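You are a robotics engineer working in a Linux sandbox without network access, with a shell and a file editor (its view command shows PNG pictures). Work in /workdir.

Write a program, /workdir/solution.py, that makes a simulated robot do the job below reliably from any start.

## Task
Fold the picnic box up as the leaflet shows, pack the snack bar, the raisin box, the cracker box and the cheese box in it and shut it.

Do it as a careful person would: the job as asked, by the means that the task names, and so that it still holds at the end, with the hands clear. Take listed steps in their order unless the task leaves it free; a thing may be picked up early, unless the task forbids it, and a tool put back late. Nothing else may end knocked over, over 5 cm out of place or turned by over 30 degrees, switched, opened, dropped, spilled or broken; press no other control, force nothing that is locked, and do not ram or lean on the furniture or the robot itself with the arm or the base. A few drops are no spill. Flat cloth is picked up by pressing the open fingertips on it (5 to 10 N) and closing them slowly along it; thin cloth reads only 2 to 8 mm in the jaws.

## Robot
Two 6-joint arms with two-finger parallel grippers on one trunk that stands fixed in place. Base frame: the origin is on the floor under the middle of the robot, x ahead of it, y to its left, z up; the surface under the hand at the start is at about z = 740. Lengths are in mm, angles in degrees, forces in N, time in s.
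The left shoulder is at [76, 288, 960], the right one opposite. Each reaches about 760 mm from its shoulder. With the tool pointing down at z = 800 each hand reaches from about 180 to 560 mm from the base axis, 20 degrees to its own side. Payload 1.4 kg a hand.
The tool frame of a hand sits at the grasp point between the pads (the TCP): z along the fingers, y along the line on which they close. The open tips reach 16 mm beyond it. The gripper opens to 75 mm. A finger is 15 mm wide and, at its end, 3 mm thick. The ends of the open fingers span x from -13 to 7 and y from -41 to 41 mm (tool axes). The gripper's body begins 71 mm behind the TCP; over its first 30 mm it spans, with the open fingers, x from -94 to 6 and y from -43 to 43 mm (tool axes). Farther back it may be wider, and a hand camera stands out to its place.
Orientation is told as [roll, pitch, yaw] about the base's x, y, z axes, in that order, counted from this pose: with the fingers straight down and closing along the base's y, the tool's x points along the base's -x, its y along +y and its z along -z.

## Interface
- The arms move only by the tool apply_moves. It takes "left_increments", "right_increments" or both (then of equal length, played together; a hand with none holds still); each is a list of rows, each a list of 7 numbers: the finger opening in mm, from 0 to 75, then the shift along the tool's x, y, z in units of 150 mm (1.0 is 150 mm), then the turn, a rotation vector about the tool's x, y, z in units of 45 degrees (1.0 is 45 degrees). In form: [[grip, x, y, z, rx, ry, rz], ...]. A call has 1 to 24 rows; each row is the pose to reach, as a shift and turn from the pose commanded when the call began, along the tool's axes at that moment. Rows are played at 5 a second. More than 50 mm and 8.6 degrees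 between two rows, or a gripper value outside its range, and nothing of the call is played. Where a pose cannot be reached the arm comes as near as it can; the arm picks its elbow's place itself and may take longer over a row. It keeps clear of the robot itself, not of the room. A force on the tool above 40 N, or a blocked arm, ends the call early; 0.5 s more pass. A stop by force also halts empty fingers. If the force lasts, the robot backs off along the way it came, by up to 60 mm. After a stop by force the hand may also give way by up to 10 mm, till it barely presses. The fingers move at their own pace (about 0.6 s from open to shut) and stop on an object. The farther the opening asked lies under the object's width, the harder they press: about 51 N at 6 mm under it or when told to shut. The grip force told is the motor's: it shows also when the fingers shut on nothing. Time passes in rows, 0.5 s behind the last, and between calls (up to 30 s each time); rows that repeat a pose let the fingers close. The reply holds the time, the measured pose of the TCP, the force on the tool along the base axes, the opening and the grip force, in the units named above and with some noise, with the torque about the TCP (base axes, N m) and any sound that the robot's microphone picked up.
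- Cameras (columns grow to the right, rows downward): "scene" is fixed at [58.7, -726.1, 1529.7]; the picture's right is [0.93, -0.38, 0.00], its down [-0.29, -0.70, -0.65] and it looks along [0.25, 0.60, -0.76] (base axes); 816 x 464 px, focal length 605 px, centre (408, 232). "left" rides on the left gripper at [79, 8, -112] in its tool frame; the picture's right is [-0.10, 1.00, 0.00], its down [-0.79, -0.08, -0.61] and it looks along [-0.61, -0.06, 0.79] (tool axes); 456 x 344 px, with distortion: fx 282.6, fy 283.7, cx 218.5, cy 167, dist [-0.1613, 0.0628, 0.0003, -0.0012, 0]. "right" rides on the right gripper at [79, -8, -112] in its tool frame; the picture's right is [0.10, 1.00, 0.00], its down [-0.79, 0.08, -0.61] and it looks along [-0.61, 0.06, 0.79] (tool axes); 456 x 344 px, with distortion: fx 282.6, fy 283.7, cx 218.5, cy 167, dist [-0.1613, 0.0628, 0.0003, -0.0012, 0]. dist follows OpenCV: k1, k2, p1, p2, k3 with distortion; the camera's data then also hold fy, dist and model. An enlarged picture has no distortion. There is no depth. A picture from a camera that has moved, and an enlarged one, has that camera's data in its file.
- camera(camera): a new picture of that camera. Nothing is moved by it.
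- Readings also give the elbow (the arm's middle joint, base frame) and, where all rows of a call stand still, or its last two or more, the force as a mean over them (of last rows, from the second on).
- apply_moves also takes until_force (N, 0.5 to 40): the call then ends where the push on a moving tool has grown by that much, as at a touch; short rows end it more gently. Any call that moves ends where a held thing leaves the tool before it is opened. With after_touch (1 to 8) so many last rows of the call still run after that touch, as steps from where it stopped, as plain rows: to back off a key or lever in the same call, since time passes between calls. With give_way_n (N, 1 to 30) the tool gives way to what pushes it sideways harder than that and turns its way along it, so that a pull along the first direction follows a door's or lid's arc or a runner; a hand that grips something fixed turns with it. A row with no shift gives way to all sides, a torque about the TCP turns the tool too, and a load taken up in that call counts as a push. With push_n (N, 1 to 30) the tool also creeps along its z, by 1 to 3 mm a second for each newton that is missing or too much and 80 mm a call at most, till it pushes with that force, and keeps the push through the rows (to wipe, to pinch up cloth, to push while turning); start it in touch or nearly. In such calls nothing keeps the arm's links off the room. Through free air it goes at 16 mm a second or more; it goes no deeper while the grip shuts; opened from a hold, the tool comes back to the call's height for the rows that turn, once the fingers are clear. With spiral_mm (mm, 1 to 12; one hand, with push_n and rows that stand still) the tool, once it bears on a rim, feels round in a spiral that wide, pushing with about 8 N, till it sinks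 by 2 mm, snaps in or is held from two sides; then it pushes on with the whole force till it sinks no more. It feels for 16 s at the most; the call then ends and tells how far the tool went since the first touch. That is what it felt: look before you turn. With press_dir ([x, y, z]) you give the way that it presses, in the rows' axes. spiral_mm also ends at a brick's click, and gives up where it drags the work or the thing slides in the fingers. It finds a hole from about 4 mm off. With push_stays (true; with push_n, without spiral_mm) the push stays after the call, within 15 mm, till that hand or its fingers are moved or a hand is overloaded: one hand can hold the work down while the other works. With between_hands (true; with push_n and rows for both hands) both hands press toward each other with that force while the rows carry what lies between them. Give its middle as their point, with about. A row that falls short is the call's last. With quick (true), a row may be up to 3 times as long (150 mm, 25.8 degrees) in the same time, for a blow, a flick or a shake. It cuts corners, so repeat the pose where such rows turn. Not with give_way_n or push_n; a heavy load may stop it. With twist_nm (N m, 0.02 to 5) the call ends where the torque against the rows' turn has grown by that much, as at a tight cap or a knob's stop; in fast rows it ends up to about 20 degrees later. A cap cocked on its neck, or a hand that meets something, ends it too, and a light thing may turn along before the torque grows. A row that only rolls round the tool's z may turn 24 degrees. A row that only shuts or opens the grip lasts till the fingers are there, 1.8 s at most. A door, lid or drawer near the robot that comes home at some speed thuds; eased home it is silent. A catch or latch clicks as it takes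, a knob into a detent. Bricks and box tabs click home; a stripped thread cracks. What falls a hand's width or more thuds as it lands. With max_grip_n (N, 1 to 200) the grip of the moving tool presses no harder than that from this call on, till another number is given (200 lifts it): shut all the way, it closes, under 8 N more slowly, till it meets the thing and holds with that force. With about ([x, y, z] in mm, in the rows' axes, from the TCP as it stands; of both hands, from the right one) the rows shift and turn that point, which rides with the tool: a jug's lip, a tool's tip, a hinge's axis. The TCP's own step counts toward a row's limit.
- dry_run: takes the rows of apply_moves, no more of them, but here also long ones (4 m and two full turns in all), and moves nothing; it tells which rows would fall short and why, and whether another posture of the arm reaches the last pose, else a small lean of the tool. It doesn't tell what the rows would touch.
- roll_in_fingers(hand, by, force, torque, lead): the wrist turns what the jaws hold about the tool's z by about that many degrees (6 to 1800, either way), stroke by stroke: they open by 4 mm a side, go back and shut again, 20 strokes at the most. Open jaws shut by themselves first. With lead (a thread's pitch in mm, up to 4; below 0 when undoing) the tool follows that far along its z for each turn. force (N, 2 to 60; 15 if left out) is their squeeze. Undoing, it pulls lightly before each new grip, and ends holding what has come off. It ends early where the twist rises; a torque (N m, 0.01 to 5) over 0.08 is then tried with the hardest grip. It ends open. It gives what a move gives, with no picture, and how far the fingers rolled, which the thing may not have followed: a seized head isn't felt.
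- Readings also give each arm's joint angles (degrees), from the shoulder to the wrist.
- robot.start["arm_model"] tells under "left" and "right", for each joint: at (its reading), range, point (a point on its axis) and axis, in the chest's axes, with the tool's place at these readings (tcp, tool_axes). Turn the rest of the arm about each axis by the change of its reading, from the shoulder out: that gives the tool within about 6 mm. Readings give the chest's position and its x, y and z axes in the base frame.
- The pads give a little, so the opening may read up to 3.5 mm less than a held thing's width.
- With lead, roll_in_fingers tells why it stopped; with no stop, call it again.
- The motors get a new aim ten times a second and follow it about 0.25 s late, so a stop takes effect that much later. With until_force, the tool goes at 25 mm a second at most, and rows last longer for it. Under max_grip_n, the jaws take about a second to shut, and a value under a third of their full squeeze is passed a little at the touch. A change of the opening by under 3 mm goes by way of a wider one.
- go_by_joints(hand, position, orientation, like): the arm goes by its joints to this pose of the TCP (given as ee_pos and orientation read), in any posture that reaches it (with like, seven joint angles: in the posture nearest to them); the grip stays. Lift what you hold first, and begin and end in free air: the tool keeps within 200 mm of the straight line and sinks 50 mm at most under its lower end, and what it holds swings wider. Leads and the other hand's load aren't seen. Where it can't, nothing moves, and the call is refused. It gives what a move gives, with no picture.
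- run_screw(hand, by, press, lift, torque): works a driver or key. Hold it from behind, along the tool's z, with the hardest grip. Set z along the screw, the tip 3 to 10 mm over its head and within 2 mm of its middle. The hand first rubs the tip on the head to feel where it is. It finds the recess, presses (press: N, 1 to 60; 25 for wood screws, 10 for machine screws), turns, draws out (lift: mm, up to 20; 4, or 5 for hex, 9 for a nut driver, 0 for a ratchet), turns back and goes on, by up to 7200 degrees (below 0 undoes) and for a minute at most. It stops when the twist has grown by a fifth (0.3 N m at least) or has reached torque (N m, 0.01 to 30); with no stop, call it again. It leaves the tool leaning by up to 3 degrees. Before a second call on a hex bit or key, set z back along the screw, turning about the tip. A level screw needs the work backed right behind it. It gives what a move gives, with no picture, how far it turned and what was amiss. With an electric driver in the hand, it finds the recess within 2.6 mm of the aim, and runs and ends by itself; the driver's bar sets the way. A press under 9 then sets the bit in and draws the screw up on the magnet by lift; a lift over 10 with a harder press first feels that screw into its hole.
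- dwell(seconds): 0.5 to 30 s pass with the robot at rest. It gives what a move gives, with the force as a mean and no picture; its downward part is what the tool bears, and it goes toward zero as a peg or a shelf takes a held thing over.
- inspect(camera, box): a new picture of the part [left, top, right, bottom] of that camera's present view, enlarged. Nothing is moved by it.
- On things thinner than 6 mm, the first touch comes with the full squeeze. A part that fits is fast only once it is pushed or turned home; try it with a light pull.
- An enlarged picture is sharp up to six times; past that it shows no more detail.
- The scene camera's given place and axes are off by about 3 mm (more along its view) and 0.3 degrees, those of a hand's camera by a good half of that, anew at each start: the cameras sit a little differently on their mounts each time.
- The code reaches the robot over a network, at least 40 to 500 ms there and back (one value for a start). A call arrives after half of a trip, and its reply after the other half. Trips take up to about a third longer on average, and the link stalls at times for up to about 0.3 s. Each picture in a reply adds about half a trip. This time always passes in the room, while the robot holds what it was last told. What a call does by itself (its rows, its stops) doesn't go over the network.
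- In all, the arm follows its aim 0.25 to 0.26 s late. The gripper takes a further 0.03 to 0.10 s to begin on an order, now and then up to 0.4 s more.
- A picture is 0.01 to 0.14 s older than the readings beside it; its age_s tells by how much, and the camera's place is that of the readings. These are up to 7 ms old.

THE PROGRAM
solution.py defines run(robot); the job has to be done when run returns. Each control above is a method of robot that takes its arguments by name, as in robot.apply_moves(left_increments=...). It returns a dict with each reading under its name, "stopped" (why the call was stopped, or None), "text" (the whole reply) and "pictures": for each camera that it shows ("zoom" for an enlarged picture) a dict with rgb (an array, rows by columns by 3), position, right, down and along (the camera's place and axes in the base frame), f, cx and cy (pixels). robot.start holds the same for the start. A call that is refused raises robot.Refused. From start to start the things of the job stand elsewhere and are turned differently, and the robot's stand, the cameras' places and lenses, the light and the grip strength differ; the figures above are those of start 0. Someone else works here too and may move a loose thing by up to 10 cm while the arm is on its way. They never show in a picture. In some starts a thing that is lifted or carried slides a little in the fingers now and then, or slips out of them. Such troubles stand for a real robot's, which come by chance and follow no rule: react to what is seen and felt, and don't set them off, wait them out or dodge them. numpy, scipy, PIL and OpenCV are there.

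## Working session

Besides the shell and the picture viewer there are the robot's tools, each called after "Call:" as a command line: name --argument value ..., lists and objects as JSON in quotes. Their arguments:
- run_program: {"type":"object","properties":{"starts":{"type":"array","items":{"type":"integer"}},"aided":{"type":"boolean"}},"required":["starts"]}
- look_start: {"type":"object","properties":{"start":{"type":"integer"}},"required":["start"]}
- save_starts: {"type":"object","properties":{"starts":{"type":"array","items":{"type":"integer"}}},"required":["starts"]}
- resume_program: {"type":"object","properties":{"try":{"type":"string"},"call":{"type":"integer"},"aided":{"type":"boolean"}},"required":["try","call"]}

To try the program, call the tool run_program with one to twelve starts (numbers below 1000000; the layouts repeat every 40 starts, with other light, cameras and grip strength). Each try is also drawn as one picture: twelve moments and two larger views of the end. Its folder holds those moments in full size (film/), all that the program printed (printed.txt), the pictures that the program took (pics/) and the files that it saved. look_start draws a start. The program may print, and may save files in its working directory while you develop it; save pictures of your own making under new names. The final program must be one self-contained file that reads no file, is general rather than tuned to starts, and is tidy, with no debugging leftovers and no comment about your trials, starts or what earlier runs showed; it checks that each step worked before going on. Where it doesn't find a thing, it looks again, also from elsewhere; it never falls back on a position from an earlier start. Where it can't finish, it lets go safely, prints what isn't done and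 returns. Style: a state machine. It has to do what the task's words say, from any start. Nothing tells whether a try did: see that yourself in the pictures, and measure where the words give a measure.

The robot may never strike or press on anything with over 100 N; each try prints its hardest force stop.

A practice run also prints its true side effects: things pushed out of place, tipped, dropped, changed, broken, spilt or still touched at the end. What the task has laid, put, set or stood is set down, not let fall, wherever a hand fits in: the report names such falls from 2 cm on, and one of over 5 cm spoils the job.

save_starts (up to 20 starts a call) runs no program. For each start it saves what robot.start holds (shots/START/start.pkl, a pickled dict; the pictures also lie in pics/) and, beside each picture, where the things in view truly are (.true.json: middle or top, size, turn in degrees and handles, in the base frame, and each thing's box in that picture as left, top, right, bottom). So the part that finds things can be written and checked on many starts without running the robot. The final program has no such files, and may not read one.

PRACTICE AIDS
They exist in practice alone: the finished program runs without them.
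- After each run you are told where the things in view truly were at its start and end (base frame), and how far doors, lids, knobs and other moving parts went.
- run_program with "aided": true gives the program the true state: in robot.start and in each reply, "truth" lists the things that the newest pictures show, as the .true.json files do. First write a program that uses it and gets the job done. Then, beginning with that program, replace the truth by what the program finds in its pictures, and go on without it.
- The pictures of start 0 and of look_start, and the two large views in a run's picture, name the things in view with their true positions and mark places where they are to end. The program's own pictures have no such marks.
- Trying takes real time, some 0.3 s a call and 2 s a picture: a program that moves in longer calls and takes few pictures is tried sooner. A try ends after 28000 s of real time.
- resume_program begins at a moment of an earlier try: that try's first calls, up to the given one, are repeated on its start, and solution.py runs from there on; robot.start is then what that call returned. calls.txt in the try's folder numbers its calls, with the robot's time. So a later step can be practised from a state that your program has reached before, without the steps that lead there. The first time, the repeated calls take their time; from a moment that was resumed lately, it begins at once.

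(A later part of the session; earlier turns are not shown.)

```bash
cd /workdir/src; head -c 29000 job.py
```

```text
def tool_axes(box, side, out, front=0.0, camera=180.0):
    """Tool axes for a hand whose wrist leans outward and toward the box's front by these angles.

    The camera lies toward the front at 180 degrees and outward at 90."""
    up = box.way(-np.tan(np.radians(front)), side * np.tan(np.radians(out)), 1)
    return axes(-up, box.way(np.cos(np.radians(camera)), side * np.sin(np.radians(camera)), 0))


def tip_at(point, R, grip=0.0, finger=None):
    """The pose that puts the fingers' end at a point; with a direction for finger, the end of the finger on that side."""
    across = 0.0 if finger is None else np.sign(R[:, 1] @ finger) * grip / 2
    return Pose(point - R @ vec(-1.5, across, 16), R, grip)


def shifted(pose, shift):
    return pose._replace(p=pose.p + shift)


def pushing(pose, force):
    return pose._replace(push=force)


def bulge(R, normal, height):
    """How far the shut fingers stand out beyond their tip along a normal, up to this height above the tip."""
    corners = np.array([(x, y, 0) for x in (5.5, -5.5) for y in (-3, 3)]) @ R.T
    edges = np.array([(x, y, -1) for x in (0, -1) for y in (-0.15, 0.15)]) @ R.T
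    return (np.vstack([corners, corners + edges * height / edges[:, 2:]]) @ normal).max()


def ear_axes(box, side, end, angle, fold):
    """For an ear of the back wall (end 1) or front wall (end -1): the ways up its hinge, out to its end, and of its folding."""
    radial, normal = box.way(end * cos(angle), 0, sin(angle)), box.way(-end * sin(angle), 0, cos(angle))
    outward = box.way(0, side, 0)
    return radial, cos(fold) * outward + sin(fold) * normal, cos(fold) * normal - sin(fold) * outward


def square(turn):
    return 90 * round(turn / 90)


def blend(x, table):
    """The row of a table for this value of its first column."""
    table = np.array(table, float)
    return [np.interp(x, table[:, 0], column) for column in table.T[1:]]


class Job(Rig):
    """The state machine: each state is a method that returns the name of the next."""

    WORK_X = 400.0

    def __init__(self, robot):
        super().__init__(robot)
        self.worker = self.hands[0]

    def note(self, *words, **more):
        pass

    # ---- seeing

    def measure(self, views, *folds, reach=12.0):
        """Bring the box's pose and these folds up to date from pictures."""
        box = self.box.copy()
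        for name in folds:
            tries = []
            for angle in self.box.folds.get(name, 0.0) + np.arange(-80, 41, 5.0):
                box.folds[name] = angle
                tries.append((sum(agreement(v, box) for v in views) - 2 * abs(angle - self.box.folds.get(name, 0.0)), angle))
            box.folds[name] = max(t for t in tries if t[1] > -6)[1]
        box, doubt, count = fit_box(views, box, folds, reach)
        self.note("measure", count, {k: round(v, 1) for k, v in doubt.items()}, views=views, box=box)
        self.box = box

    def view_pose(self, hand, u, v, out, front, camera, distance):
        """A pose from which the hand's camera looks at a point of the table, given in the base's axes from the box's middle."""
        R = tool_axes(Box(0, 0, 0), hand.side, out, front, camera)
        eye = vec(self.box.x + u, self.box.y + hand.side * v, TABLE) - distance * R @ vec(-0.37, 0, 0.93)
        return Pose(eye - R @ hand.eye, R, 75.0)

    def survey(self):
        """Find the blank."""
        self.travel({hand: self.rest_pose(hand, 75.0) for hand in self.hands})
        scene = self.look(None)
        self.box = fit_box([scene], search_box([scene], Box(360, 0, 0), 200, 42)[0])[0]
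        return "calibrate"

    def calibrate(self):
        """Look at the blank from several postures and learn the errors of both arms from it."""
        scene = self.look(None, False)
        sightings = [(None, None, scene, *place_camera(scene, self.box, vec(15, 15, 15, 2, 2, 2)))]
        for view in ((0, 90, 12, 0, 90, 330), (-60, 130, 20, 25, 110, 275), (10, 160, 5, 0, 140, 290),
                     (110, 130, 20, 0, 180, 260), (70, 110, 42, 0, 180, 295), (150, 120, 15, 30, 170, 280)):
            goals = {}
            for hand in self.hands:
                for away in (0, 40, 80, 120):
                    pose = self.view_pose(hand, view[0] + away, *view[1:])
                    q = self.reach(hand, pose, 8)
                    if q is not None and (self.room(hand, q, 75)[[0, 2, 5]] > (75, 50, 30)).all():
                        goals[hand] = pose
                        break
            self.travel(goals)
            self.wait(0.5)
            for hand in goals:
                seen = self.look(hand, False)
                found = place_camera(seen, self.box, vec(15, 15, 15, 5, 5, 5))
                if found:
                    sightings.append((hand, hand.reading_of(seen), seen, *found))
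        self.box, self.scene_error, worst = calibrate(sightings, self.hands, self.box)
        self.note("calibrated", len(sightings), worst)
        return "clear_table"

    # ---- moving snacks

    def ease(self, hand, pose):
        """The least of the margins that the arm has in this pose, in mm or degrees; below zero it won't do."""
        q = self.reach(hand, pose, 2)
        if q is None:
            return -99
        balls, room = hand.balls(q, pose.grip), self.room(hand, q, pose.grip)
        body, fingers = balls[6:33], balls[33:]
        return min((body[:, 2] - body[:, 3]).min() - TABLE - 12, card_gaps(body, self.box).min() - 10, card_gaps(fingers, self.box).min() + 12,
                   room[2] - 42, room[4] - 1, room[5] - 20, np.minimum(q - hand.arm.lo, hand.arm.hi - q).min() - 2, (q[2] - hand.arm.lo[2]) / 5)

    def choose_grasp(self, snack, goals, turns, leans, shares):
        """The hand, the grasp and the goal that suit best for taking a snack to one of these goals, and how well."""
        hand = self.hands[int(snack.y < 0)]
        grasps = [(abs(turn - square(turn)) / 4 + snack.width(turn) / 15 + leans.index(lean) / 2 + 12 * abs(share), turn, lean, share * snack.width(turn + 90))
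                  for turn in turns for lean in leans for share in shares if snack.width(turn) < 58]
        best = (-60, None, None, None)
        for cost, turn, lean, near in sorted(grasps):
            if 20 - cost <= best[0]:
                break
            take = min(12, self.ease(hand, snack.grasp(turn, lean, near, 32))) - cost
            for rank, goal in enumerate(goals):
                if take + 8 - rank / 10 <= best[0]:
                    break
                score = take + min(8, self.ease(hand, goal.grasp(square(turn), lean, near, 10))) - rank / 10
                if score > best[0]:
                    best = (score, hand, (turn, lean, near), goal)
        return best

    def pick(self, hand, snack, grasp):
        pose = snack.grasp(*grasp, 32)
        above = shifted(pose, 22 * EZ - 35 * pose.R[:, 2])
        self.snacks[snack.name] = snack
        self.travel({hand: above})
        self.true_up(hand)
        del self.snacks[snack.name]
        self.move({hand: [shifted(pose, -20 * pose.R[:, 2]), pose]}, 11)
        self.set_grip(hand, 0, max_grip_n=6 if snack.name == "snack bar" else 14)
        self.note("picked", snack.name, grasp, self.reading[hand.name + "_opening"])
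        pose = pose._replace(grip=0)
        held = snack.put(snack.x, snack.y, snack.yaw + grasp[0] - square(grasp[0]), snack.level).balls()
        hand.load = np.c_[(held[:, :3] - pose.p) @ pose.R, held[:, 3]]
        self.move({hand: [shifted(pose, 26 * EZ)]}, 13)

    def place(self, hand, goal, grasp, height):
        pose = goal.grasp(square(grasp[0]), *grasp[1:], 12)
        shut = pose._replace(grip=0)
        self.travel({hand: shifted(shut, height * EZ)})
        self.true_up(hand)
        self.move({hand: [shifted(shut, 10 * EZ), shifted(shut, 4 * EZ), shifted(shut, -1 * EZ)]}, 14)
        self.note("placed", self.reading[hand.name + "_opening"])
        self.set_grip(hand, pose.grip, max_grip_n=200)
        hand.load = hand.load[:0]
        self.move({hand: [shifted(pose, (height + 30) * EZ)]}, 16)
        self.snacks[goal.name] = goal

    def park(self, snack):
        side = np.sign(snack.y)
        spots = [snack.put(x, side * 460, side * yaw + flip) for x in (500, 385, 440, 570, 320) for yaw in (15, -15, 45, -40) for flip in (0, 180)]
        others = [other.balls() for other in self.snacks.values()]
        spots = [spot for spot in spots if all(gap(spot.balls(), balls) > 40 for balls in others)]
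        score, hand, grasp, goal = self.choose_grasp(snack, spots, [t + skew for t in (0, 90, 180, 270) for skew in (0, 20, -20)], (20, 35, 0, 47, -15, -28), (0, 0.25, -0.25))
        self.note("park", snack.name, score, grasp, vec(goal.x, goal.y, goal.yaw))
        self.worker = hand
        self.pick(hand, snack, grasp)
        self.place(hand, goal, grasp, 26)

    def clear_table(self):
        self.find_snacks()
        for name in sorted(self.snacks, key=lambda name: self.snacks[name].x):
            if np.abs(self.snacks[name].balls()[:, 1]).min() < 425:
                self.park(self.snacks.pop(name))
        return "square_up"

    def pack(self):
        self.find_snacks()
        first, second = sorted(("cheese box", "cracker box"), key=lambda name: self.snacks[name].x)
        for name, u, v, turn, leans in (("snack bar", -27, 0, 90, (8,)), (first, 24, 0, 0, (40,)), (second, 24, -52, 0, (40,)), ("raisin box", 24, 52, 0, (40,))):
            snack = self.snacks.pop(name)
            slots = [snack.put(*self.box.at(u, v, 0)[:2], self.box.yaw + turn + flip, TABLE + BOARD) for flip in (0, 180)]
            score, hand, grasp, goal = self.choose_grasp(snack, slots, (0, 180, 20, -20, 160, 200), leans, (0.15 * (turn == 0),))
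            self.note("pack", name, score, grasp)
            self.worker = hand
            self.travel({self.other(hand): self.rest_pose(self.other(hand))})
            self.pick(hand, snack, grasp)
            self.place(hand, goal, grasp, 80)
        return "done"

    # ---- holding and sliding

    def hold_pose(self, hand, place, z, box=None):
        u, v, grip, out, front = place
        box = box or self.box
        R = tool_axes(box, hand.side, out, front, 90)
        return tip_at(box.at(u, hand.side * v, BOARD + z + abs(R[2, 1]) * grip / 2), R, grip)

    def fits(self, hand, pose, box=None):
        """Whether the arm can take this pose, with its wrist clear of the box."""
        q = self.reach(hand, pose)
        return (q is not None and (self.room(hand, q, pose.grip)[[2, 5]] > (50, 20)).all()
                and card_gaps(hand.balls(q)[6:20], box or self.box).min() > 22)

    def hold(self, hand, place, beside=None, force=25.0):
        """Press the box to the table with the fingertips, while the other hand goes to a pose beside it."""
        while place[4] > -10 and not self.fits(hand, self.hold_pose(hand, place, 0)):
            place = (*place[:4], place[4] - 5)
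        self.travel({hand: self.hold_pose(hand, place, 14), **({self.other(hand): beside} if beside else {})})
        self.true_up(hand)
        pose = self.hold_pose(hand, place, -1)
        self.move({hand: [pose, pushing(pose, -0.6 * force * EZ)]}, 4)
        self.move({hand: [pushing(pose, -np.clip(1.6 * force - self.force(hand)[2], 0, 1.4 * force) * EZ)]})

    def let_go(self, *hands):
        poses = {hand: pushing(hand.pose(), np.zeros(3)) for hand in hands}
        self.move({hand: [pose, shifted(pose, 18 * EZ)] for hand, pose in poses.items()}, 9)

    def touch(self, hand, pose):
        """Set the fingers on the table, which is where they should be in this pose, and learn their true height from it."""
        self.move({hand: [shifted(pose, -2 * EZ), pushing(shifted(pose, -2 * EZ), -9 * EZ)]}, 4)
        off = (self.force(hand)[2] - 9) / 2.5 - 2
        hand.errors[8] -= off
        hand.goal = shifted(hand.pose(), -off * EZ)
        self.note("touch", off)

    def slide(self, x, y, yaw, places, near=18.0):
        """Slide the box over the table with a fingertip of each hand pressed on it."""
        def between(k):
            return Box(*(vec(self.box.x, self.box.y, self.box.yaw) * (1 - k) + vec(x, y, yaw) * k), self.box.folds)

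        def pose(hand, place, k, z):
            return self.hold_pose(hand, (*place[:2], 0, 10, place[2]), z, between(k))

        for _ in range(4):
            if np.hypot(self.box.x - x, self.box.y - y) < near and abs(self.box.yaw - yaw) < near / 3.5:
                return
            chosen = {hand: next((p for p in places if all(self.fits(hand, pose(hand, p, k, 0), between(k)) for k in (0, 1))), None) for hand in self.hands}
            if None in chosen.values():
                raise Trouble("the box is out of reach")
            self.travel({hand: pose(hand, p, 0, 14) for hand, p in chosen.items()})
            self.move({hand: [pose(hand, p, 0, -1), pushing(pose(hand, p, 0, -1), -10 * EZ)] for hand, p in chosen.items()}, 4)
            self.note("pressed")
            pull = {hand: pose(hand, p, 1, 0).p - pose(hand, p, 0, 0).p for hand, p in chosen.items()}
            self.move({hand: [pushing(pose(hand, p, k, -1), 11 * pull[hand] / (np.linalg.norm(pull[hand]) + 5) - 10 * EZ) for k in np.linspace(0, 1, 5)]
                       for hand, p in chosen.items()}, 7)
            self.note("slid")
            self.let_go(*self.hands)
            self.box = between(1)
            self.locate()
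        raise Trouble("the box does not slide")

    def locate(self, *folds):
        """Look at the box from both sides."""
        goals = {}
        for hand in self.hands:
            poses = [self.view_pose(hand, u, v, 15, front, 100, 300) for u, v, front in ((-30, 110, 0), (-50, 130, 8), (-50, 150, 18), (-20, 200, 0))]
            goals[hand] = max(poses, key=lambda pose: min(45, *self.room(hand, self.reach(hand, pose, 999), 75)[1:3] - (0, 10)))
        self.travel(goals)
        views = [self.look(hand) for hand in self.hands]
        self.box = search_box(views, self.box, 130, 36)[0]
        self.measure(views, *folds)

    def square_up(self):
        self.worker = self.hands[int(self.box.yaw < 0)]
        self.slide(np.clip(self.box.x + 15, 300, 345), -40 * self.worker.side, 18 * self.worker.side, ((0, 140, 0), (45, 140, 0), (-30, 140, 10), (100, 135, 0), (-40, 120, 25), (170, 110, 0)))
        return "raise_back"

    # ---- folding

    def edge_pose(self, hand, end, lift, gap=0.0, z=0.0, push=0.0, down=0.0):
        """One finger pad beside the free edge of a back ear (end 1) or front ear (end -1) that is lifted by so much."""
        point = self.box.at(end * 91, hand.side * (105 + np.sqrt(62.2 ** 2 - lift ** 2) + gap), lift + z + 0.3)
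        pose = tip_at(point, tool_axes(self.box, hand.side, 4), 66.0, self.box.way(0, hand.side, 0))
        return pushing(pose, self.box.way(0, -hand.side * push, -lift / 62.2 * push - down))

    def pry(self, hand, end):
        """Lift the edge of a flat ear by the friction of one finger pad, far enough for it to stay off the table."""
        def at(*args):
            return self.edge_pose(hand, end, *args)

        self.move({hand: [at(0, 18, 30), at(0, 8, 7)]}, 10)
        self.true_up(hand)
        self.touch(hand, at(0, 8))
        self.move({hand: [at(0, 8, 0, 0, 4), at(0, 0, 0, 7, 5), at(0, 0, 0, 7, 5), at(0, 0, 0, 10, 14), at(0, 0, 0, 10, 14)]}, 3)
        self.note("pry in")
        self.move({hand: [at(0, 0, 0, 10, down) for down in (11, 8, 5, 2)] + [at(z, 0, 0, 10) for z in np.linspace(2.5, 48, 19)]})
        self.note("pry top")
        self.move({hand: [at(48), at(48, 20), at(42, 28)]}, 9)

    def pry_up(self, hand, end, place):
        ear = hand.name + (" back ear" if end > 0 else " front ear")
        self.hold(self.other(hand), place, self.edge_pose(hand, end, 0, 18, 35))
        self.measure([self.look(hand)])
        for _ in range(4):
            self.pry(hand, end)
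            self.box.folds[ear] = 18
            self.measure([self.look(hand)], ear)
            if self.box.folds[ear] > 12:
                return
        raise Trouble("the %s does not come off the table" % ear)

    def twist_pose(self, hand, end, angle, fold, lift=0.0, box=None):
        """The fingers on an ear of the back wall (end 1) or the front wall (end -1), with wall and ear at these angles."""
        box = box or self.box
        slant, radius, out = (28, 38, 39) if end > 0 else (35, 42, 35)
        radial, along, _ = ear_axes(box, hand.side, end, angle, fold)
        R = axes(-cos(slant) * along - sin(slant) * radial, -end * radial)
        return tip_at(box.at(end * 66.5, hand.side * 105, BOARD / 2 + lift) + radius * radial + out * along, R)

    def pinch_ear(self, hand, end):
        """Get one finger under a pried ear, and take the ear between the pads."""
        self.twisted = (0, 55 if end > 0 else 42, 0)
        pose = self.twist_pose(hand, end, *self.twisted)
        tip = self.box.local(pose.p + pose.R @ vec(-1.5, 0, 16))

        def lower_finger(out, z, grip):
            return tip_at(self.box.at(tip[0], tip[1] + hand.side * out, z), pose.R, grip, -EZ)

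        self.travel({hand: lower_finger(62, 26, 70)})
        self.move({hand: [lower_finger(56, 8, 70)]}, 8)
        self.true_up(hand)
        self.move({hand: [lower_finger(20, 7, 70), lower_finger(10, 14, 45), lower_finger(3, tip[2] - 3, 16), pose._replace(grip=8)]}, 8)
        self.note("astride")
        self.set_grip(hand, 0)
        self.note("pinched", self.reading[hand.name + "_opening"])

    def twist(self, hand, end, stops, push=0.0):
        """Turn a wall by its ear through stops: the wall's angle, the ear's angle, the box's lift and, if it is to move, its pose."""
        path, last = [], np.r_[self.twisted, self.box.x, self.box.y, self.box.yaw]
        for stop in stops:
            stop = np.r_[stop, last[len(stop):]]
            for row in np.linspace(last, stop, int(abs(stop[0] - last[0]) / 9) + 2)[1:]:
                box = Box(*row[3:], self.box.folds)
                path.append(pushing(self.twist_pose(hand, end, *row[:3], box), push * box.way(-end * sin(row[0]), 0, cos(row[0]))))
            last = stop
        wall = "back" if end > 0 else "front"
        box.folds.update({wall: last[0], "%s %s ear" % (hand.name, wall): last[1]})
        self.box, self.twisted = box, last[:3]
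        self.move({hand: path}, 12, 5)
        self.note("twist", last[0], self.reading[hand.name + "_opening"], self.reading[hand.name + "_wrist_torque"])

    def thumb_pose(self, hand, angle, clear=0.0, force=0.0):
        """The shut fingers on the outside of the back wall, which is folded far over."""
        radial, normal = self.box.way(cos(angle), 0, sin(angle)), self.box.way(sin(angle), 0, -cos(angle))
        point = self.box.at(66.5, hand.side * 50, BOARD / 2) + 50 * radial + (4 + clear) * normal
        return pushing(tip_at(point, tool_axes(self.box, hand.side, 25, 0, 90)), -force * unit(normal + EZ))

    def leave_ear(self, hand):
        pose = hand.pose()._replace(grip=30)
        self.set_grip(hand, 30)
        self.move({hand: [shifted(pose, -45 * pose.R[:, 2]), shifted(pose, -45 * pose.R[:, 2] + 30 * EZ)]})
        self.note("left")

    def raise_back(self):
        self.pry_up(self.worker, 1, (0, 30, 60, 20, 0))
        return "crease_back"

    def crease_back(self):
        hand, holder, s = self.worker, self.other(self.worker), self.worker.side
        self.pinch_ear(hand, 1)
        self.twist(hand, 1, ((40, 46, 0), (62, 30, 0)), push=3)
        self.let_go(holder)
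        self.travel({holder: self.rest_pose(holder)})
        self.twist(hand, 1, ((84, 5, 13, 362, -47 * s, 17 * s), (96, -6, 13, 370, -50 * s, 16 * s), (120, -25, 0, 395, -62 * s, 20 * s),
                             (135, -32, 0, 410, -70 * s, 22 * s), (148, -38, 0)))
        self.travel({holder: self.thumb_pose(holder, 148, 22)})
        self.move({holder: [self.thumb_pose(holder, 148), self.thumb_pose(holder, 152, 0, 10)]}, 7)
        self.note("thumb")
        self.move({holder: [self.thumb_pose(holder, 156, 0, 18)], hand: [self.twist_pose(hand, 1, 158, -42)]})
        self.wait(5)
        self.note("creased")
        self.move({holder: [self.thumb_pose(holder, 150), self.thumb_pose(holder, 148, 30)], hand: [self.twist_pose(hand, 1, 148, -38)] * 2}, 10)
        self.travel({holder: self.rest_pose(holder)})
        self.twist(hand, 1, ((110, -17, 2, 428, -25 * s, 22 * s), (90, -14, 6, 440, 0, 22 * s)))
        self.leave_ear(hand)
        self.worker = holder
        self.locate("back", hand.name + " back ear")
        return "raise_front"

    def raise_front(self):
        self.slide(435, 0, -20 * self.worker.side, ((0, 140, 0), (-25, 140, 0), (-25, 140, 12), (-40, 140, 20)), 26)
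        self.pry_up(self.worker, -1, (12, 60, 0, 30, 14))
        return "crease_front"

    def crease_front(self):
        hand, holder = self.worker, self.other(self.worker)
        self.pinch_ear(hand, -1)
        self.twist(hand, -1, ((40, 36, 0), (90, -4, 0), (115, -17, 0), (130, -22, 0)), push=3)
        self.wait(4)
        self.twist(hand, -1, ((76, -6, 0),))
        self.let_go(holder)
        self.travel({holder: self.rest_pose(holder)})
        self.twist(hand, -1, ((76, -6, 3, 415, 0, 0),))
        self.leave_ear(hand)
        self.locate("front", "back", hand.name + " front ear")
        self.front_rest = self.box.folds["front"]
        return "first_ears"

    def rim_pose(self, hand, angle, grip=0.0, lift=0.0, down=0.0):
        """The fingers astride the top of the front wall, with that wall at this angle."""
        radial, outward = self.box.way(-cos(angle), 0, sin(angle)), self.box.way(0, hand.side, 0)
        R = axes(-cos(28) * radial - sin(28) * outward, outward)
        return pushing(tip_at(self.box.at(-66.5, hand.side * 58, BOARD / 2 + lift) + 38 * radial, R, grip), -down * EZ)

    def take_rim(self, hand, beside):
        """Hold the box by its front wall, while the other hand goes to a pose beside it."""
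        pose = self.rim_pose(hand, self.box.folds["front"], 36)
        self.travel({hand: shifted(pose, -48 * pose.R[:, 2]), self.other(hand): beside})
        self.true_up(hand)
        self.move({hand: [pose]}, 12)
        self.set_grip(hand, 0)
        felt = self.felt_pose(hand)
        self.rim_at = self.box.local(felt.p + 16 * felt.R[:, 2])[1]
        self.box.folds["front"] = max(84, self.box.folds["front"])
        self.move({hand: [self.rim_pose(hand, self.box.folds["front"], down=10)]})
        self.note("rim", self.reading[hand.name + "_opening"])

    def follow_rim(self, hand):
        """Bring the box's pose up to date from the hand that holds its front wall."""
        felt, told = self.felt_pose(hand), self.rim_pose(hand, self.box.folds["front"])
        turn = felt.R[:, 1] * np.sign(felt.R[:, 1] @ self.box.way(1, 0, 0))
        box = Box(self.box.x, self.box.y, np.degrees(np.arctan2(turn[1], turn[0])), self.box.folds)
        grasp = self.box.local(told.p + 16 * told.R[:, 2])
        box.x, box.y = (felt.p + 16 * felt.R[:, 2] - box.way(grasp[0], self.rim_at, 0))[:2]
        self.note("follow", vec(box.x, box.y, box.yaw))
        self.box = box

    def leave_rim(self, hand):
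        pose = self.rim_pose(hand, self.front_rest)
        self.box.folds["front"] = self.front_rest
        self.move({hand: [pose]})
        self.set_grip(hand, 30)
        self.move({hand: [shifted(pose, -48 * pose.R[:, 2])._replace(grip=30)]})

    def ear_pose(self, hand, end, angle, force=0.0, clear=0.0):
        """The shut fingers behind an ear of the upright back wall (end 1) or front wall (end -1), with that ear at this angle."""
        lean = blend(angle, ((0, 55, 28, 88), (60, 50, 26, 84), (150, 47, 28, 75))) if end > 0 else blend(angle, ((0, 25, 0, 145), (40, 25, 3, 180), (90, 25, 12, 180)))
        R = tool_axes(self.box, hand.side, *lean)
        radial, along, normal = ear_axes(self.box, hand.side, end, self.box.folds["back" if end > 0 else "front"], angle)
        point = self.box.at(end * 66.5, hand.side * 105, BOARD / 2) + 36 * radial + 43 * along
        return pushing(tip_at(point - (bulge(R, normal, 13 if end > 0 else 19) + 1.5 + clear) * normal, R), force * normal)

    def fold_ears(self, hand):
        self.worker = hand
        for end, name in ((-1, " front ear"), (1, " back ear")):
            first = self.ear_pose(hand, end, 0, 0, 10)
            beside = shifted(first, self.box.way(0, hand.side * 50, 25))
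            if end < 0:
                self.take_rim(self.other(hand), beside)
            else:
                self.travel({hand: beside})
            self.move({hand: [first, self.ear_pose(hand, end, 0)]}, 14)
            for part in np.array_split(np.arange(8, 145, 8), 2):
                self.move({hand: [self.ear_pose(hand, end, a, min(a / 8, 3)) for a in part]})
                self.note("ear", part[-1])
            self.wait(3)
            self.note("creased")
            self.box.folds[hand.name + name] = 83
            last = self.ear_pose(hand, end, 70)
            self.move({hand: [self.ear_pose(hand, end, a) for a in (125, 105, 85, 70)] + [shifted(last, self.box.way(0, hand.side * 45, 35))]})
            self.note("ear in")

    def first_ears(self):
        self.fold_ears(self.hands[0])
        self.leave_rim(self.hands[1])
        return "second_ears"

    def second_ears(self):
        self.fold_ears(self.hands[1])
        return "first_side"

    def rise_pose(self, hand, angle, radius=None):
        """The shut fingers under a side wall that stands at this angle."""
        radius = radius or np.interp(angle, (20, 50), (116, 108))
        normal = self.box.way(0, -hand.side * sin(angle), cos(angle))
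        point = self.box.at(-22, hand.side * (108.2 + radius * cos(angle)), BOARD / 2 + radius * sin(angle)) - 4.5 * normal
        return pushing(tip_at(point, tool_axes(self.box, hand.side, *blend(angle, ((20, 50, 0), (70, 45, 14))))), np.clip(angle / 10 - 1, 0, 2) * normal)

    def roll_pose(self, hand, angle):
        """One finger on the inner wall, which is rolled over by this angle, the other outside the outer wall."""
        way, normal = vec(-sin(angle), cos(angle)), vec(-cos(angle), -sin(angle))
        inner = vec(108.2 - 6.9 * sin(angle / 2), 64.6 + 6.9 * cos(angle / 2)) + np.interp(angle, (90, 180), (48, 35)) * way - np.interp(angle, (0, 90), (4.5, 1.5)) * normal
        chord = vec(110.5, np.interp(angle, (90, 135, 180), (30, 27, 29.6))) - inner
        grip, lean = np.linalg.norm(chord), np.degrees(np.arctan2(-chord[1], chord[0]))
        if angle < 90:
            grip, lean = np.interp(angle, (5, 50, 90), (0, 72, 70)), np.interp(angle, (50, 90), (45, 36))
        pose = tip_at(self.box.at(-22, hand.side * inner[0], inner[1]), tool_axes(self.box, hand.side, lean, 17), grip, self.box.way(0, -hand.side, 0))
        return pushing(pose, np.interp(angle, (0, 20, 100, 160), (2.5, 4, 4, 0)) * self.box.way(0, hand.side * normal[0], normal[1]))

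    def fold_side(self, hand):
        self.worker, holder = hand, self.other(hand)
        angle, lift = (84, 30) if hand.side < 0 else (88, 24)
        outside = self.rise_pose(hand, 4, 155)
        self.travel({hand: shifted(outside, 25 * EZ)})
        self.measure([self.look(hand)])
        self.move({hand: [self.rise_pose(hand, 4, 150)], holder: [self.rim_pose(holder, angle, lift=lift)]}, 8)
        self.note("lifted")
        self.move({hand: [self.rise_pose(hand, 4.5, 120), self.rise_pose(hand, 12, 120)]}, 10)
        self.note("in")
        self.move({hand: [self.rise_pose(hand, a, 120) for a in (13, 14, 15)],
                   holder: [self.rim_pose(holder, angle, lift=6), self.rim_pose(holder, angle), self.rim_pose(holder, angle, down=10)]}, 6)
        self.note("under")
        self.follow_rim(holder)
        self.move({hand: [self.rise_pose(hand, 16)], holder: [self.rim_pose(holder, angle, down=10)]})
        self.move({hand: [self.rise_pose(hand, a) for a in np.arange(18, 55, 6)]})
        self.note("half")
        self.move({hand: [self.rise_pose(hand, a) for a in np.arange(60, 91, 6)]})
        self.follow_rim(holder)
        self.box.folds["front"] = 88
        self.move({hand: [self.rise_pose(hand, 90)], holder: [self.rim_pose(holder, 88, down=12)]})
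        self.note("upright")
        return "roll_side"

    def roll_side(self):
        hand, holder = self.worker, self.other(self.worker)
        for part in np.array_split(np.arange(6, 145, 6), 3):
            self.move({hand: [self.roll_pose(hand, a) for a in part]})
            self.note("roll", part[-1])
        self.move({hand: [pushing(self.roll_pose(hand, a), 3 * EZ)._replace(grip=0) for a in range(150, 181, 6)]}, max_grip_n=40)
        self.note("squeezed", self.reading[hand.name + "_opening"])
        self.wait(1)
        self.note("squeezed", self.reading[hand.name + "_opening"])
        self.move({hand: [pushing(self.roll_pose(hand, 180), -20 * EZ)._replace(grip=0)]}, max_grip_n=200)
        self.note("seat
```

```bash
cd /workdir/src; tail -c +29001 job.py; cat dev.py; cat ../mk.py
```

```text
ed", self.reading[hand.name + "_opening"])
        last = self.roll_pose(hand, 180)._replace(grip=30)
        self.move({hand: [last, last, shifted(last, 70 * EZ)]}, 14)
        self.box.folds.update({hand.name + name: 90 for name in (" outer", " top", " inner", " front ear", " back ear")})
        self.note("rolled")
        self.look(hand)
        self.front_rest = 88
        self.leave_rim(holder)
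        if hand.side < 0:
            return "second_side"
        self.locate()
        return "pack"

    def first_side(self):
        return self.fold_side(self.hands[1])

    def second_side(self):
        self.take_rim(self.hands[1], shifted(self.rise_pose(self.hands[0], 4, 155), 25 * EZ))
        return self.fold_side(self.hands[0])


# ---------------- development harness
import pickle, base64, zlib, time
TN = {'front wall': 'front', 'back wall': 'back', 'lid': 'lid', 'tuck flap': 'tuck', 'lid flap': 'tuck'}
for s_ in HANDS:
    TN.update({s_ + ' outer wall': s_ + ' outer', s_ + ' wall top': s_ + ' top', s_ + ' inner wall': s_ + ' inner', s_ + ' front ear': s_ + ' front ear', s_ + ' back ear': s_ + ' back ear', s_ + ' lid wing': s_ + ' wing'})
def short(n): return ''.join(w[0] for w in n.split()).upper() if ' ' in n else n[:2]
ABORT = True
class Counted:
    def __init__(s, robot, n): s.robot, s.n, s.start, s.Refused, s.log, s.truth = robot, n, robot.start, robot.Refused, [], robot.start.get('truth', [])
    def __getattr__(s, name):
        def call(**kw):
            r = getattr(s.robot, name)(**kw); s.n += 1; s.truth = r.get('truth', s.truth)
            s.log.append((s.n, name, {k: v for k, v in r.items() if k not in ('pictures', 'arm_model')}, [h.q.copy() for h in s.job.hands]))
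            odd = [str(v)[:90] for k, v in r.items() if v and (k == 'stopped' or 'out of reach' in k or 'sound' in k or 'heard' in k)]
            if odd: print('   !', s.n, *odd)
            if r.get('stopped') and ABORT and 'left the tool' not in r['stopped']: s.job.note('stopped'); raise Trouble('dev abort')
            return r
        return call
def overlay(v, B, k=1):
    im = cv2.resize(v.rgb[:, :, ::-1], None, fx=k, fy=k, interpolation=cv2.INTER_CUBIC).copy(); Rs, ts = B.frames()
    for i, n in enumerate(NAMES):
        o = PANELS[n][3]; P = np.vstack([np.linspace(a, b, 8) for a, b in zip(o, np.roll(o, -1, 0))]); px, ok = v.project(np.c_[P, np.full(len(P), 1.5)] @ Rs[i].T + ts[i])
        q = np.round(((px + .5) * k - .5) * 16).astype(np.int32)
        for j in range(len(q) - 1):
            if ok[j] and ok[j + 1]: cv2.line(im, tuple(map(int, q[j])), tuple(map(int, q[j + 1])), (0, 0, 255), 1, cv2.LINE_AA, 4)
    return im
class Dev(Job):
    def note(self, *words, views=(), box=None, shot=None):
        R = self.robot; T = {t['name']: t for t in R.truth}; out = [R.n, *[round(float(w), 1) if isinstance(w, (float, np.floating)) else w.round(1).tolist() if isinstance(w, np.ndarray) else w for w in words]]
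        if box is not None:
            out = out[:3] + ['est', round(box.x, 1), round(box.y, 1), round(box.yaw, 1), {short(k): round(float(a)) for k, a in box.folds.items() if k in words[2]}, 'sd', [float(x) for x in words[2].values()]]
            for i, v in enumerate(views): cv2.imwrite('z%03d%s.png' % (R.n, 'abcd'[i]), overlay(v, box))
            pickle.dump(([(v.rgb, v.R, v.p, v.f, v.centre, v.dist) for v in views], vars(self.box), vars(box), R.truth), open('m%03d.pkl' % R.n, 'wb'))
        elif self.box is not None:
            h = self.worker; p, Rm = h.true_pose(*read_pose(self.reading, h.name), h.q); g = h.pose()
            out += ['tip', self.box.local(p + Rm @ vec(-1.5, 0, 16)).round().astype(int).tolist(), 'd', ((p + 16 * Rm[:, 2] - g.p - 16 * g.R[:, 2]) @ rot(EZ, self.box.yaw)).round().astype(int).tolist(), 'a', int(np.degrees(np.linalg.norm(logm(Rm.T @ g.R)))), 'F', [int(x) for x in self.reading[h.name + '_wrist_force']], 'H', int(self.reading[self.other(h).name + '_wrist_force'][2])]
        if 'picnic box' in T:
            b = T['picnic box']; out += ['|', int(b['centre'][0]), int(b['centre'][1]), int(b['yaw'] + 90), *(['tilt', b['tilt']] if b['tilt'] else [])]
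            out += [' '.join('%s%d' % (short(TN.get(n[11:], n)), round(t['now'])) for n, t in T.items() if 'now' in t and abs(t['now']) > 1.9)]
        print(*out)
    def true_snacks(self):
        for t in self.robot.truth:
            if t['name'] in SNACKS: self.snacks[t['name']] = Snack(t['name'], *t['centre'][:2], t['yaw'], t['size'])
    def find_snacks(self):
        self.travel({h: self.rest_pose(h, 75.0) for h in self.hands}); self.look(None); self.true_snacks()
        if len(self.snacks) < 4: self.look(self.hands[0]); self.true_snacks()
        print('snacks', {n[:4]: (int(s.x), int(s.y), int(s.yaw)) for n, s in self.snacks.items()})
    def raise_front(self):
        if not self.snacks:
            w = self.worker; self.clear_table(); self.worker = w
        return super().raise_front()
    def zoom(self, w=110, at=(0, 0, 40)):
        px = View(self.scene_picture).project(self.box.at(*at)[None])[0][0]
        r = self.robot.inspect(camera='scene', box=[int(max(0, px[0] - w)), int(max(0, px[1] - w * .57)), int(min(816, px[0] + w)), int(min(464, px[1] + w * .57))])
        cv2.imwrite('z%03ds.png' % self.robot.n, r['pictures']['zoom']['rgb'][:, :, ::-1])
    def tipshot(self, hand):
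        r = self.robot.inspect(camera=hand.name, box=[150, 75, 302, 189])
        cv2.imwrite('z%03dt.png' % self.robot.n, r['pictures']['zoom']['rgb'][:, :, ::-1])
def pack(o):
    if isinstance(o, dict): return {k: pack(v) for k, v in o.items()}
    if isinstance(o, list): return [pack(v) for v in o]
    if isinstance(o, Pose): return ('POSE', tuple(o))
    if type(o).__name__ in ('Hand', 'Arm', 'Box', 'Snack'): return ('OBJ', type(o).__name__, pack(vars(o)))
    return o
def unpack(o):
    if isinstance(o, dict): return {k: unpack(v) for k, v in o.items()}
    if isinstance(o, list): return [unpack(v) for v in o]
    if isinstance(o, tuple) and len(o) == 2 and isinstance(o[0], str) and o[0] == 'POSE': return Pose(*o[1])
    if isinstance(o, tuple) and len(o) == 3 and isinstance(o[0], str) and o[0] == 'OBJ':
        x = object.__new__(globals()[o[1]]); vars(x).update(unpack(o[2])); return x
    return o
def run(robot):
    if SNAP:
        n, state, d = pickle.loads(zlib.decompress(base64.b64decode(SNAP))); job = object.__new__(Dev); vars(job).update(unpack(d))
        job.robot = Counted(robot, n); job.worker = job.hands[job.worker]; state = FIRST or state
    else:
        job = Dev(Counted(robot, 0)); state = 'survey'; job.scene_picture = dict(robot.start['pictures']['scene'], rgb=np.zeros((464, 816, 3), np.uint8))
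    job.robot.job = job
    for h in job.hands: vars(h).setdefault('goal', None); vars(h).setdefault('load', np.zeros((0, 4)))
    try:
        while True:
            d = {k: v for k, v in vars(job).items() if k != 'robot'}; d['worker'] = job.hands.index(job.worker); d['reading'] = {k: v for k, v in job.reading.items() if k not in ('pictures', 'truth', 'text')}
            open('snap_%s_%d.txt' % (state, job.robot.n), 'w').write(base64.b64encode(zlib.compress(pickle.dumps((job.robot.n, state, pack(d))))).decode())
            print('==', state, job.robot.n, 't', job.reading.get('time_s'))
            if state in ('done', LAST): break
            state = getattr(job, state)()
    except Trouble as e:
        print('TROUBLE', e)
    finally:
        pickle.dump(job.robot.log, open('log.pkl', 'wb'))
"""mk.py [LAST] [snapfile [FIRST]]: build a development solution.py"""
import sys,os
a=sys.argv[1:]+['']*3
src=''.join(open(f'/workdir/src/{n}.py').read() for n in('base','model','geo','view','hand','snack','rig','job') if os.path.exists(f'/workdir/src/{n}.py'))
src+=f"\nLAST={a[0]!r}\nFIRST={a[2]!r}\nSNAP={open(a[1]).read() if a[1] else ''!r}\n"+open('/workdir/src/dev.py').read()
if a[2].startswith('exp'): src+='\n'+open('/workdir/src/exp.py').read()
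open('/workdir/solution.py','w').write(src)
```

```bash
cd /workdir/src; cat rig.py hand.py snack.py
```

```text
class Rig:
    """Moves the two hands and takes pictures, in true poses, and knows what is in the way."""

    MARGINS = vec(18, 14, 45, 60, 14, 25)

    def __init__(self, robot):
        self.robot, self.reading = robot, robot.start
        self.hands = [Hand(robot.start, name) for name in HANDS]
        self.scene_error = np.zeros(6)
        self.box, self.snacks, self.leaflet = None, {}, None

    def other(self, hand):
        return self.hands[hand is self.hands[0]]

    def play(self, rows, **options):
        """Play rows of (joint angles, opening) for each hand; False if the robot stopped on the way.

        Card that slips from between the fingers is no reason to stop."""
        for _ in range(40):
            count = max(len(r) for r in rows.values())
            size = int(np.ceil(count / np.ceil(count / 24)))
            rows = {hand: r + r[-1:] * (count - len(r)) for hand, r in rows.items()}
            self.reading = self.robot.apply_moves(**{hand.name + "_increments": hand.increments(r[:size]) for hand, r in rows.items()}, **options)
            stopped = self.reading["stopped"] or ""
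            if stopped or any("out of reach" in key for key in self.reading):
                for hand in rows:
                    self.take_reading(hand)
                row = re.search(r"row (\d+).*left the tool", stopped)
                if not row or any(len(hand.load) for hand in rows):
                    return False
                row = min(int(row[1]), size) - 1
                rows = {hand: self.joint_rows(hand, [(hand.q, r[row][1]), r[row]]) + r[row + 1:] for hand, r in rows.items()}
            elif size == count:
                return True
            else:
                rows = {hand: r[size:] for hand, r in rows.items()}
        return False

    def take_reading(self, hand):
        hand.q = hand.arm.solve(*read_pose(self.reading, hand.name), hand.q)[0]
        hand.aim = hand.arm.chain(hand.q)[:2]

    def joint_rows(self, hand, stops, step=44, turn=8.2):
        """Rows that lead by straight lines of the joints through these (joint angles, opening)."""
        rows = []
        for (q0, g0), (q1, g1) in zip(stops, stops[1:]):
            poses = [hand.arm.chain(q0 + (q1 - q0) * k)[:2] for k in np.linspace(0, 1, 5)]
            need = max(max(np.linalg.norm(b[0] - a[0]) / step, np.degrees(np.linalg.norm(logm(a[1].T @ b[1]))) / turn)
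                       for a, b in zip(poses, poses[1:]))
            n = max(1, int(np.ceil(4 * need)))
            rows += [(q0 + (q1 - q0) * k / n, g0 + (g1 - g0) * k / n) for k in range(1, n + 1)]
        return rows

    def move(self, paths, step=20.0, turn=6.0, **options):
        """Lead each hand by straight lines through its poses, all in step."""
        stops = {hand: [(hand.q, hand.grip)] for hand in paths}
        legs = [list(zip([hand.pose()] + path, path)) for hand, path in paths.items()]
        for pairs in zip(*legs):
            need = max(max(np.linalg.norm(b.p - a.p) / step, np.degrees(np.linalg.norm(logm(a.R.T @ b.R))) / turn,
                           np.linalg.norm((b.push - a.push) * vec(1, 1, 0.4)) / 2.5) for a, b in pairs)
            n = max(1, int(np.ceil(need - 0.01)))
            for hand, (a, b) in zip(paths, pairs):
                for k in np.arange(1, n + 1) / n:
                    q = hand.command(a.p + (b.p - a.p) * k, a.R @ expm(logm(a.R.T @ b.R) * k), stops[hand][-1][0])[2]
                    stops[hand].append((q + hand.strain(q, a.push + (b.push - a.push) * k), a.grip + (b.grip - a.grip) * k))
        done = self.play({hand: self.joint_rows(hand, s) for hand, s in stops.items()}, **options)
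        for hand, path in paths.items():
            hand.goal = path[-1] if done else None
        return done

    def felt_pose(self, hand):
        """The true pose of the hand by its last reading."""
        return Pose(*hand.true_pose(*read_pose(self.reading, hand.name), hand.q), self.reading[hand.name + "_opening"])

    def force(self, hand):
        return np.array(self.reading[hand.name + "_wrist_force"])

    def lag(self, hand):
        """How far the hand is from where it is told to be."""
        return read_pose(self.reading, hand.name)[0] - hand.aim[0]

    def true_up(self, hand):
        """In free air: make up for what the hand has fallen short of its command."""
        if np.linalg.norm(self.lag(hand)) > 3.5:
            goal = hand.q, hand.grip
            self.take_reading(hand)
            self.play({hand: self.joint_rows(hand, [(hand.q, hand.grip), goal])})

    def set_grip(self, hand, grip, **options):
        return self.play({hand: [(hand.q, grip)] * 2}, **options)

    def wait(self, seconds):
        self.reading = self.robot.dwell(seconds=seconds)

    def room(self, hand, q, grip, others=None):
        """The arm's distances from table, box, stand, other arm, snacks and leaflet."""
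        balls = hand.balls(q, grip)
        out = np.full(6, 500.0)
        out[0] = (balls[:, 2] - balls[:, 3]).min() - TABLE
        out[2] = stand_gap(balls[4:])
        out[3] = gap(balls, self.other(hand).balls() if others is None else others)
        if self.box is not None:
            out[1] = card_gaps(balls[6:], self.box).min()
        if self.snacks:
            out[4] = gap(balls, np.vstack([snack.balls() for snack in self.snacks.values()]))
        if self.leaflet is not None:
            out[5] = gap(balls, self.leaflet)
        return out

    def reach(self, hand, pose, miss=1.5):
        """Joint angles for a pose, or None if the arm can't take it."""
        q, off = hand.command(pose.p, pose.R, hand.arm.q0)[2:]
        return q if off <= miss else None

    def plan(self, hand, pose):
        """Rows that take the hand through free air to a pose, or None."""
        here, start = hand.pose(), (hand.q, hand.grip)
        goal = (hand.command(pose.p, pose.R, hand.arm.q0)[2], pose.grip)
        others = self.other(hand).balls()
        least = np.minimum(self.MARGINS, np.minimum(self.room(hand, *start, others), self.room(hand, *goal, others)) - 2)

        def aside(a, shift):
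            return hand.command(a.p + shift, a.R, hand.arm.q0)[2], a.grip

        def free(a, b):
            n = int(np.abs(b[0] - a[0]).max() / 2.5) + 2
            shares = sorted(np.arange(1, n + 1) / n, key=lambda k: abs(k - 0.5))
            return all((self.room(hand, a[0] + (b[0] - a[0]) * k, a[1] + (b[1] - a[1]) * k, others) >= least).all() for k in shares)

        shifts = [vec(x, hand.side * y, z) for x, y, z in ((0, 0, 45), (0, 45, 45), (0, 0, 100), (-50, 60, 80), (0, 130, 90), (-60, 0, 170), (0, 200, 160))]
        leave = [start] + [s for s in (aside(here, d) for d in shifts + [-70 * here.R[:, 2]]) if free(start, s)]
        enter = [goal] + [s for s in (aside(pose, d) for d in shifts + [-70 * pose.R[:, 2]]) if free(s, goal)]
        home = (hand.command(*self.rest_pose(hand)[:2], hand.arm.q0)[2], pose.grip)
        ways = [[start, a] + via + [b, goal] for a in leave for b in enter for via in ([], [home])]
        for way in sorted(ways, key=lambda w: sum(np.abs(b[0] - a[0]).max() for a, b in zip(w, w[1:]))):
            if all(free(a, b) for a, b in zip(way[1:-2], way[2:-1])):
                return self.joint_rows(hand, way[:1] + [b for a, b in zip(way, way[1:]) if b is not a])
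        return None

    def rest_pose(self, hand, grip=None):
        return Pose(vec(310, hand.side * 460, 900), axes(-EZ, vec(-1, hand.side * 0.3, 0)), hand.grip if grip is None else grip)

    def travel(self, goals, **options):
        """Take hands through free air to their poses: together if they keep clear of each other, else in turn."""
        plans = {hand: self.plan(hand, pose) for hand, pose in goals.items()}
        if len(plans) == 2:
            (a, rows_a), (b, rows_b) = plans.items()
            if not (rows_a and rows_b) or any(
                    gap(a.balls(*rows_a[min(i, len(rows_a) - 1)]), b.balls(*rows_b[min(i, len(rows_b) - 1)])) < self.MARGINS[3]
                    for i in range(max(len(rows_a), len(rows_b)))):
                for hand in sorted(goals, key=lambda h: -gap(h.balls(self.reach(h, goals[h], 50)), self.other(h).balls())):
                    self.travel({hand: goals[hand]}, **options)
                return
        if not all(plans.values()):
            raise Trouble("no free way for the %s hand" % next(iter(plans)).name)
        if not self.play(plans, **options):
            raise Trouble("a hand was stopped on its way")

    def look(self, hand, true=True):
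        """A picture of a hand's camera, or of the scene camera for None."""
        name = hand.name if hand else "scene"
        picture = self.robot.camera(camera=name)["pictures"][name]
        if hand is None:
            view = View(picture)
            if true:
                view.R, view.p = view.R @ expm(np.radians(self.scene_error[3:])).T, view.p + self.scene_error[:3]
            return view
        hand.cast = hand.cast or colour_cast(picture["rgb"])
        view = View(picture, hand.cast)
        if true:
            view.R, view.p = hand.camera(hand.reading_of(view))
        return view


def read_pose(reading, name):
    turn = Rot.from_euler("xyz", reading[name + "_orientation"], degrees=True).as_matrix()
    return np.array(reading[name + "_ee_pos"], float), turn @ DOWN


def find_tip(view, px):
    """The apex of a dark fingertip near this pixel, or None."""
    x, y = np.round(px).astype(int)
    patch = cv2.resize(view.light[y - 16:y + 20, x - 18:x + 18], None, fx=4, fy=4)
    finger, ground = np.percentile(patch[100:], 10), np.percentile(patch[:60], 25)
    if ground < 1.5 * finger + 5:
        return None
    labels = cv2.connectedComponents((patch < (finger + ground) / 2).astype(np.uint8))[1]
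    mask = labels == np.bincount(labels[-1], minlength=2)[1:].argmax() + 1
    top = np.argmax(mask.sum(1) >= 12)
    if not 4 <= top < 100 or mask[top + 12].sum() > 48:
        return None
    return vec(x - 18, y - 16) + (vec(np.nonzero(mask[top:top + 10])[1].mean(), top) - 1.5) / 4


class Hand:
    """One arm with its gripper and camera, and what is known of the errors of its readings.

    The errors are: offsets of the six joints, a shift of the base, the sag of three joints, and the camera's seat."""

    SPREAD = vec(0.7, 0.7, 0.7, 3, 3, 3, 15, 5, 4, 0.4, 0.5, 0.5, 1.5, 1.5, 1.5, 0.25, 0.25, 0.25)
    STIFFNESS = vec(220, 280, 180, 25, 17, 7)

    def __init__(self, start, name):
        self.name, self.side = name, 1 if name == "left" else -1
        self.arm = Arm(start, name)
        self.errors = np.zeros(len(self.SPREAD))
        self.aim = read_pose(start, name)
        self.q = self.arm.solve(*self.aim)[0]
        self.grip, self.goal, self.load = start[name + "_opening"], None, np.zeros((0, 4))
        view = View(start["pictures"][name])
        self.eye, self.eye_axes = (view.p - self.aim[0]) @ self.aim[1], view.R @ self.aim[1]
        self.cast = colour_cast(view.rgb)

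    def true_pose(self, p, R, q, errors=None):
        """Where the tool truly is when it reads p and R, at the joint angles q."""
        e = self.errors if errors is None else errors
        p0, R0, points, dirs = self.arm.chain(q)
        masses = np.array([(points[1] + points[2]) / 2, (points[2] + points[3]) / 2, points[4], p0 + R0 @ vec(-43, 0, -130)])
        share = vec(1.4, 1.0, 0.45, 0.9) * (np.arange(6)[:, None] < vec(2, 3, 4, 6))
        lever = share @ masses - share.sum(1)[:, None] * points
        torque = 0.0098 * (lever[:, 0] * dirs[:, 1] - lever[:, 1] * dirs[:, 0])
        dq = e[:6] + vec(0, 0, 0, 0.2, 0.15, 0.2) * np.tanh(torque / 0.05)
        dq[1:4] += (e[9:12] + vec(0.2, 1.2, 0.3)) * torque[1:4] / vec(8, 5, 1.5)
        p1, R1 = self.arm.chain(q + dq)[:2]
        return p + p1 - p0 + e[6:9], R1 @ R0.T @ R

    def command(self, p, R, q):
        """The pose to ask for so that the tool truly comes to p and R, its joint angles, and by how much they miss."""
        pc, Rc = p, R
        for _ in range(3):
            q, miss = self.arm.solve(pc, Rc, q)
            pt, Rt = self.true_pose(pc, Rc, q)
            pc, Rc = pc + p - pt, R @ Rt.T @ Rc
        return pc, Rot.from_matrix(Rc).as_matrix(), q, miss

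    def pose(self):
        """The true pose that the hand is told to keep."""
        return self.goal or Pose(*self.true_pose(*self.aim, self.q), self.grip)

    def increments(self, rows):
        """The robot's rows for these rows of (joint angles, opening), whose last becomes the hand's aim."""
        (p0, R0), self.goal, out = self.aim, None, []
        for self.q, self.grip in rows:
            self.aim = p, R = self.arm.chain(self.q)[:2]
            out.append(np.r_[np.clip(self.grip, 0, 75), (p - p0) @ R0 / 150, np.degrees(logm(R0.T @ R)) / 45].tolist())
        return out

    def strain(self, q, force):
        """By how much the joints must be told to go on for the fingertips to push with this force."""
        p, R, points, dirs = self.arm.chain(q)
        return np.degrees(np.cross(dirs, p + 16 * R[:, 2] - points) @ force / 1000 / self.STIFFNESS)

    def balls(self, q=None, grip=None):
        q = self.q if q is None else q
        balls = arm_balls(self.arm, q + self.errors[:6], self.name, self.grip if grip is None else grip, self.load)
        return balls + np.r_[self.errors[6:9] - 3 * EZ, 0]

    def reading_of(self, view):
        R = view.R.T @ self.eye_axes
        p = view.p - R @ self.eye
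        return p, R, self.arm.solve(p, R, self.q)[0]

    def tip_pixels(self, view, errors):
        """Where the tips of the open fingers are to be seen."""
        tips = np.array([(4.7, -39.85, 16), (4.7, 39.85, 16)])
        return view.project(tips, self.eye_axes @ expm(np.radians(errors[15:18])), self.eye + errors[12:15])[0]

    def tips_in(self, views):
        """Where the tips of the open fingers are seen, or None."""
        found = [[find_tip(view, px) for px in self.tip_pixels(view, 0 * self.errors)] for view in views]
        found = [pair for pair in found if all(px is not None for px in pair)]
        return np.median(found, 0) if len(found) > 1 else None

    def camera(self, reading, errors=None):
        """The true axes and place of the hand's camera at this reading."""
        e = self.errors if errors is None else errors
        p, R = self.true_pose(*reading, e)
        return self.eye_axes @ expm(np.radians(e[15:18])) @ R.T, p + R @ (self.eye + e[12:15])


def calibrate(sightings, hands, box):
    """Find both arms' errors and the box's pose from where the cameras saw themselves to be.

    A sighting is (hand or None for the scene camera, reading, view, shift and turn, weight).
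    Gives the box, the scene camera's shift and turn, and the worst disagreement left."""
    n = len(Hand.SPREAD)
    spread = np.r_[Hand.SPREAD, Hand.SPREAD, 4, 4, 4, 0.3, 0.3, 0.3, 30, 30, 10]
    jitter = np.diag(vec(0.6, 0.6, 0.6, 0.2, 0.2, 0.2) ** 2)
    views = [[s[2] for s in sightings if s[0] is hand] for hand in hands]
    tips = [hand.tips_in(seen) for hand, seen in zip(hands, views)]
    roots = [np.linalg.cholesky(np.linalg.inv(np.linalg.inv(s[4]) + jitter)).T for s in sightings]

    def errors(x):
        turn, centre, out = rot(EZ, x[-1]), box.at(0, 0, 0), []
        for (hand, reading, view, moved, _), root in zip(sightings, roots):
            if hand is None:
                R, p = view.R @ expm(np.radians(x[2 * n + 3:2 * n + 6])).T, view.p + x[2 * n:2 * n + 3]
            else:
                R, p = hand.camera(reading, x[hands.index(hand) * n:][:n])
            R, p = R @ turn, centre + turn.T @ (p - centre - vec(x[-3], x[-2], 0))
            model = np.r_[p + 150 * R[2] - view.p - 150 * view.R[2], np.degrees(cv2.Rodrigues(R.T @ view.R)[0].ravel())]
            out.append(root @ (model - moved))
        for i, hand in enumerate(hands):
            if tips[i] is not None:
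                out.append((hand.tip_pixels(views[i][0], x[i * n:][:n]) - tips[i]).ravel() / 0.7)
        return np.concatenate(out)

    x = settle(errors, np.zeros(len(spread)), spread, 50, 2)[0]
    x = settle(errors, x, spread, 3, 2)[0]
    for i, hand in enumerate(hands):
        hand.errors = x[i * n:][:n]
    return Box(box.x + x[-3], box.y + x[-2], box.yaw + x[-1]), x[2 * n:2 * n + 6], np.abs(errors(x)).max()


SNACKS = {"snack bar": (125, 34, 21), "cheese box": (46, 20, 50), "cracker box": (52, 22, 56), "raisin box": (42, 19, 56)}


class Snack:
    """A snack as a block: its middle, its turn, its length, width and height as it lies, and the level under it."""

    def __init__(self, name, x, y, yaw, size=None, level=TABLE):
        self.name, self.x, self.y, self.yaw, self.level = name, x, y, yaw, level
        self.size = vec(*(SNACKS[name] if size is None else size))

    def put(self, x, y, yaw, level=TABLE):
        return Snack(self.name, x, y, yaw, self.size, level)

    def points(self, local):
        return local @ rot(EZ, self.yaw).T + vec(self.x, self.y, self.level + self.size[2] / 2)

    def balls(self):
        radius = self.size.min() / 2
        grid = np.meshgrid(*[np.linspace(radius - half, half - radius, int(np.ceil(half / radius * 1.5 - 0.5))) for half in self.size / 2])
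        centres = self.points(np.column_stack([g.ravel() for g in grid]))
        return np.c_[centres, np.full(len(centres), radius + 2)]

    def width(self, turn):
        """Its width between fingers that point along this turn from its length."""
        return self.size[1 - round(turn / 90) % 2]

    def grasp(self, turn, lean, near, grip):
        """The fingers astride it, with the wrist leaning toward this turn from its length and nearer to that end by so much."""
        heading = rot(EZ, self.yaw + turn) @ EX
        R = axes(-cos(lean) * EZ - sin(lean) * heading, heading)
        pads = vec(self.x, self.y, self.level + max(15.5, self.size[2] - 22)) + near * heading
        return Pose(pads - 4 * R[:, 2], R, min(75.0, self.width(turn) + grip))
```

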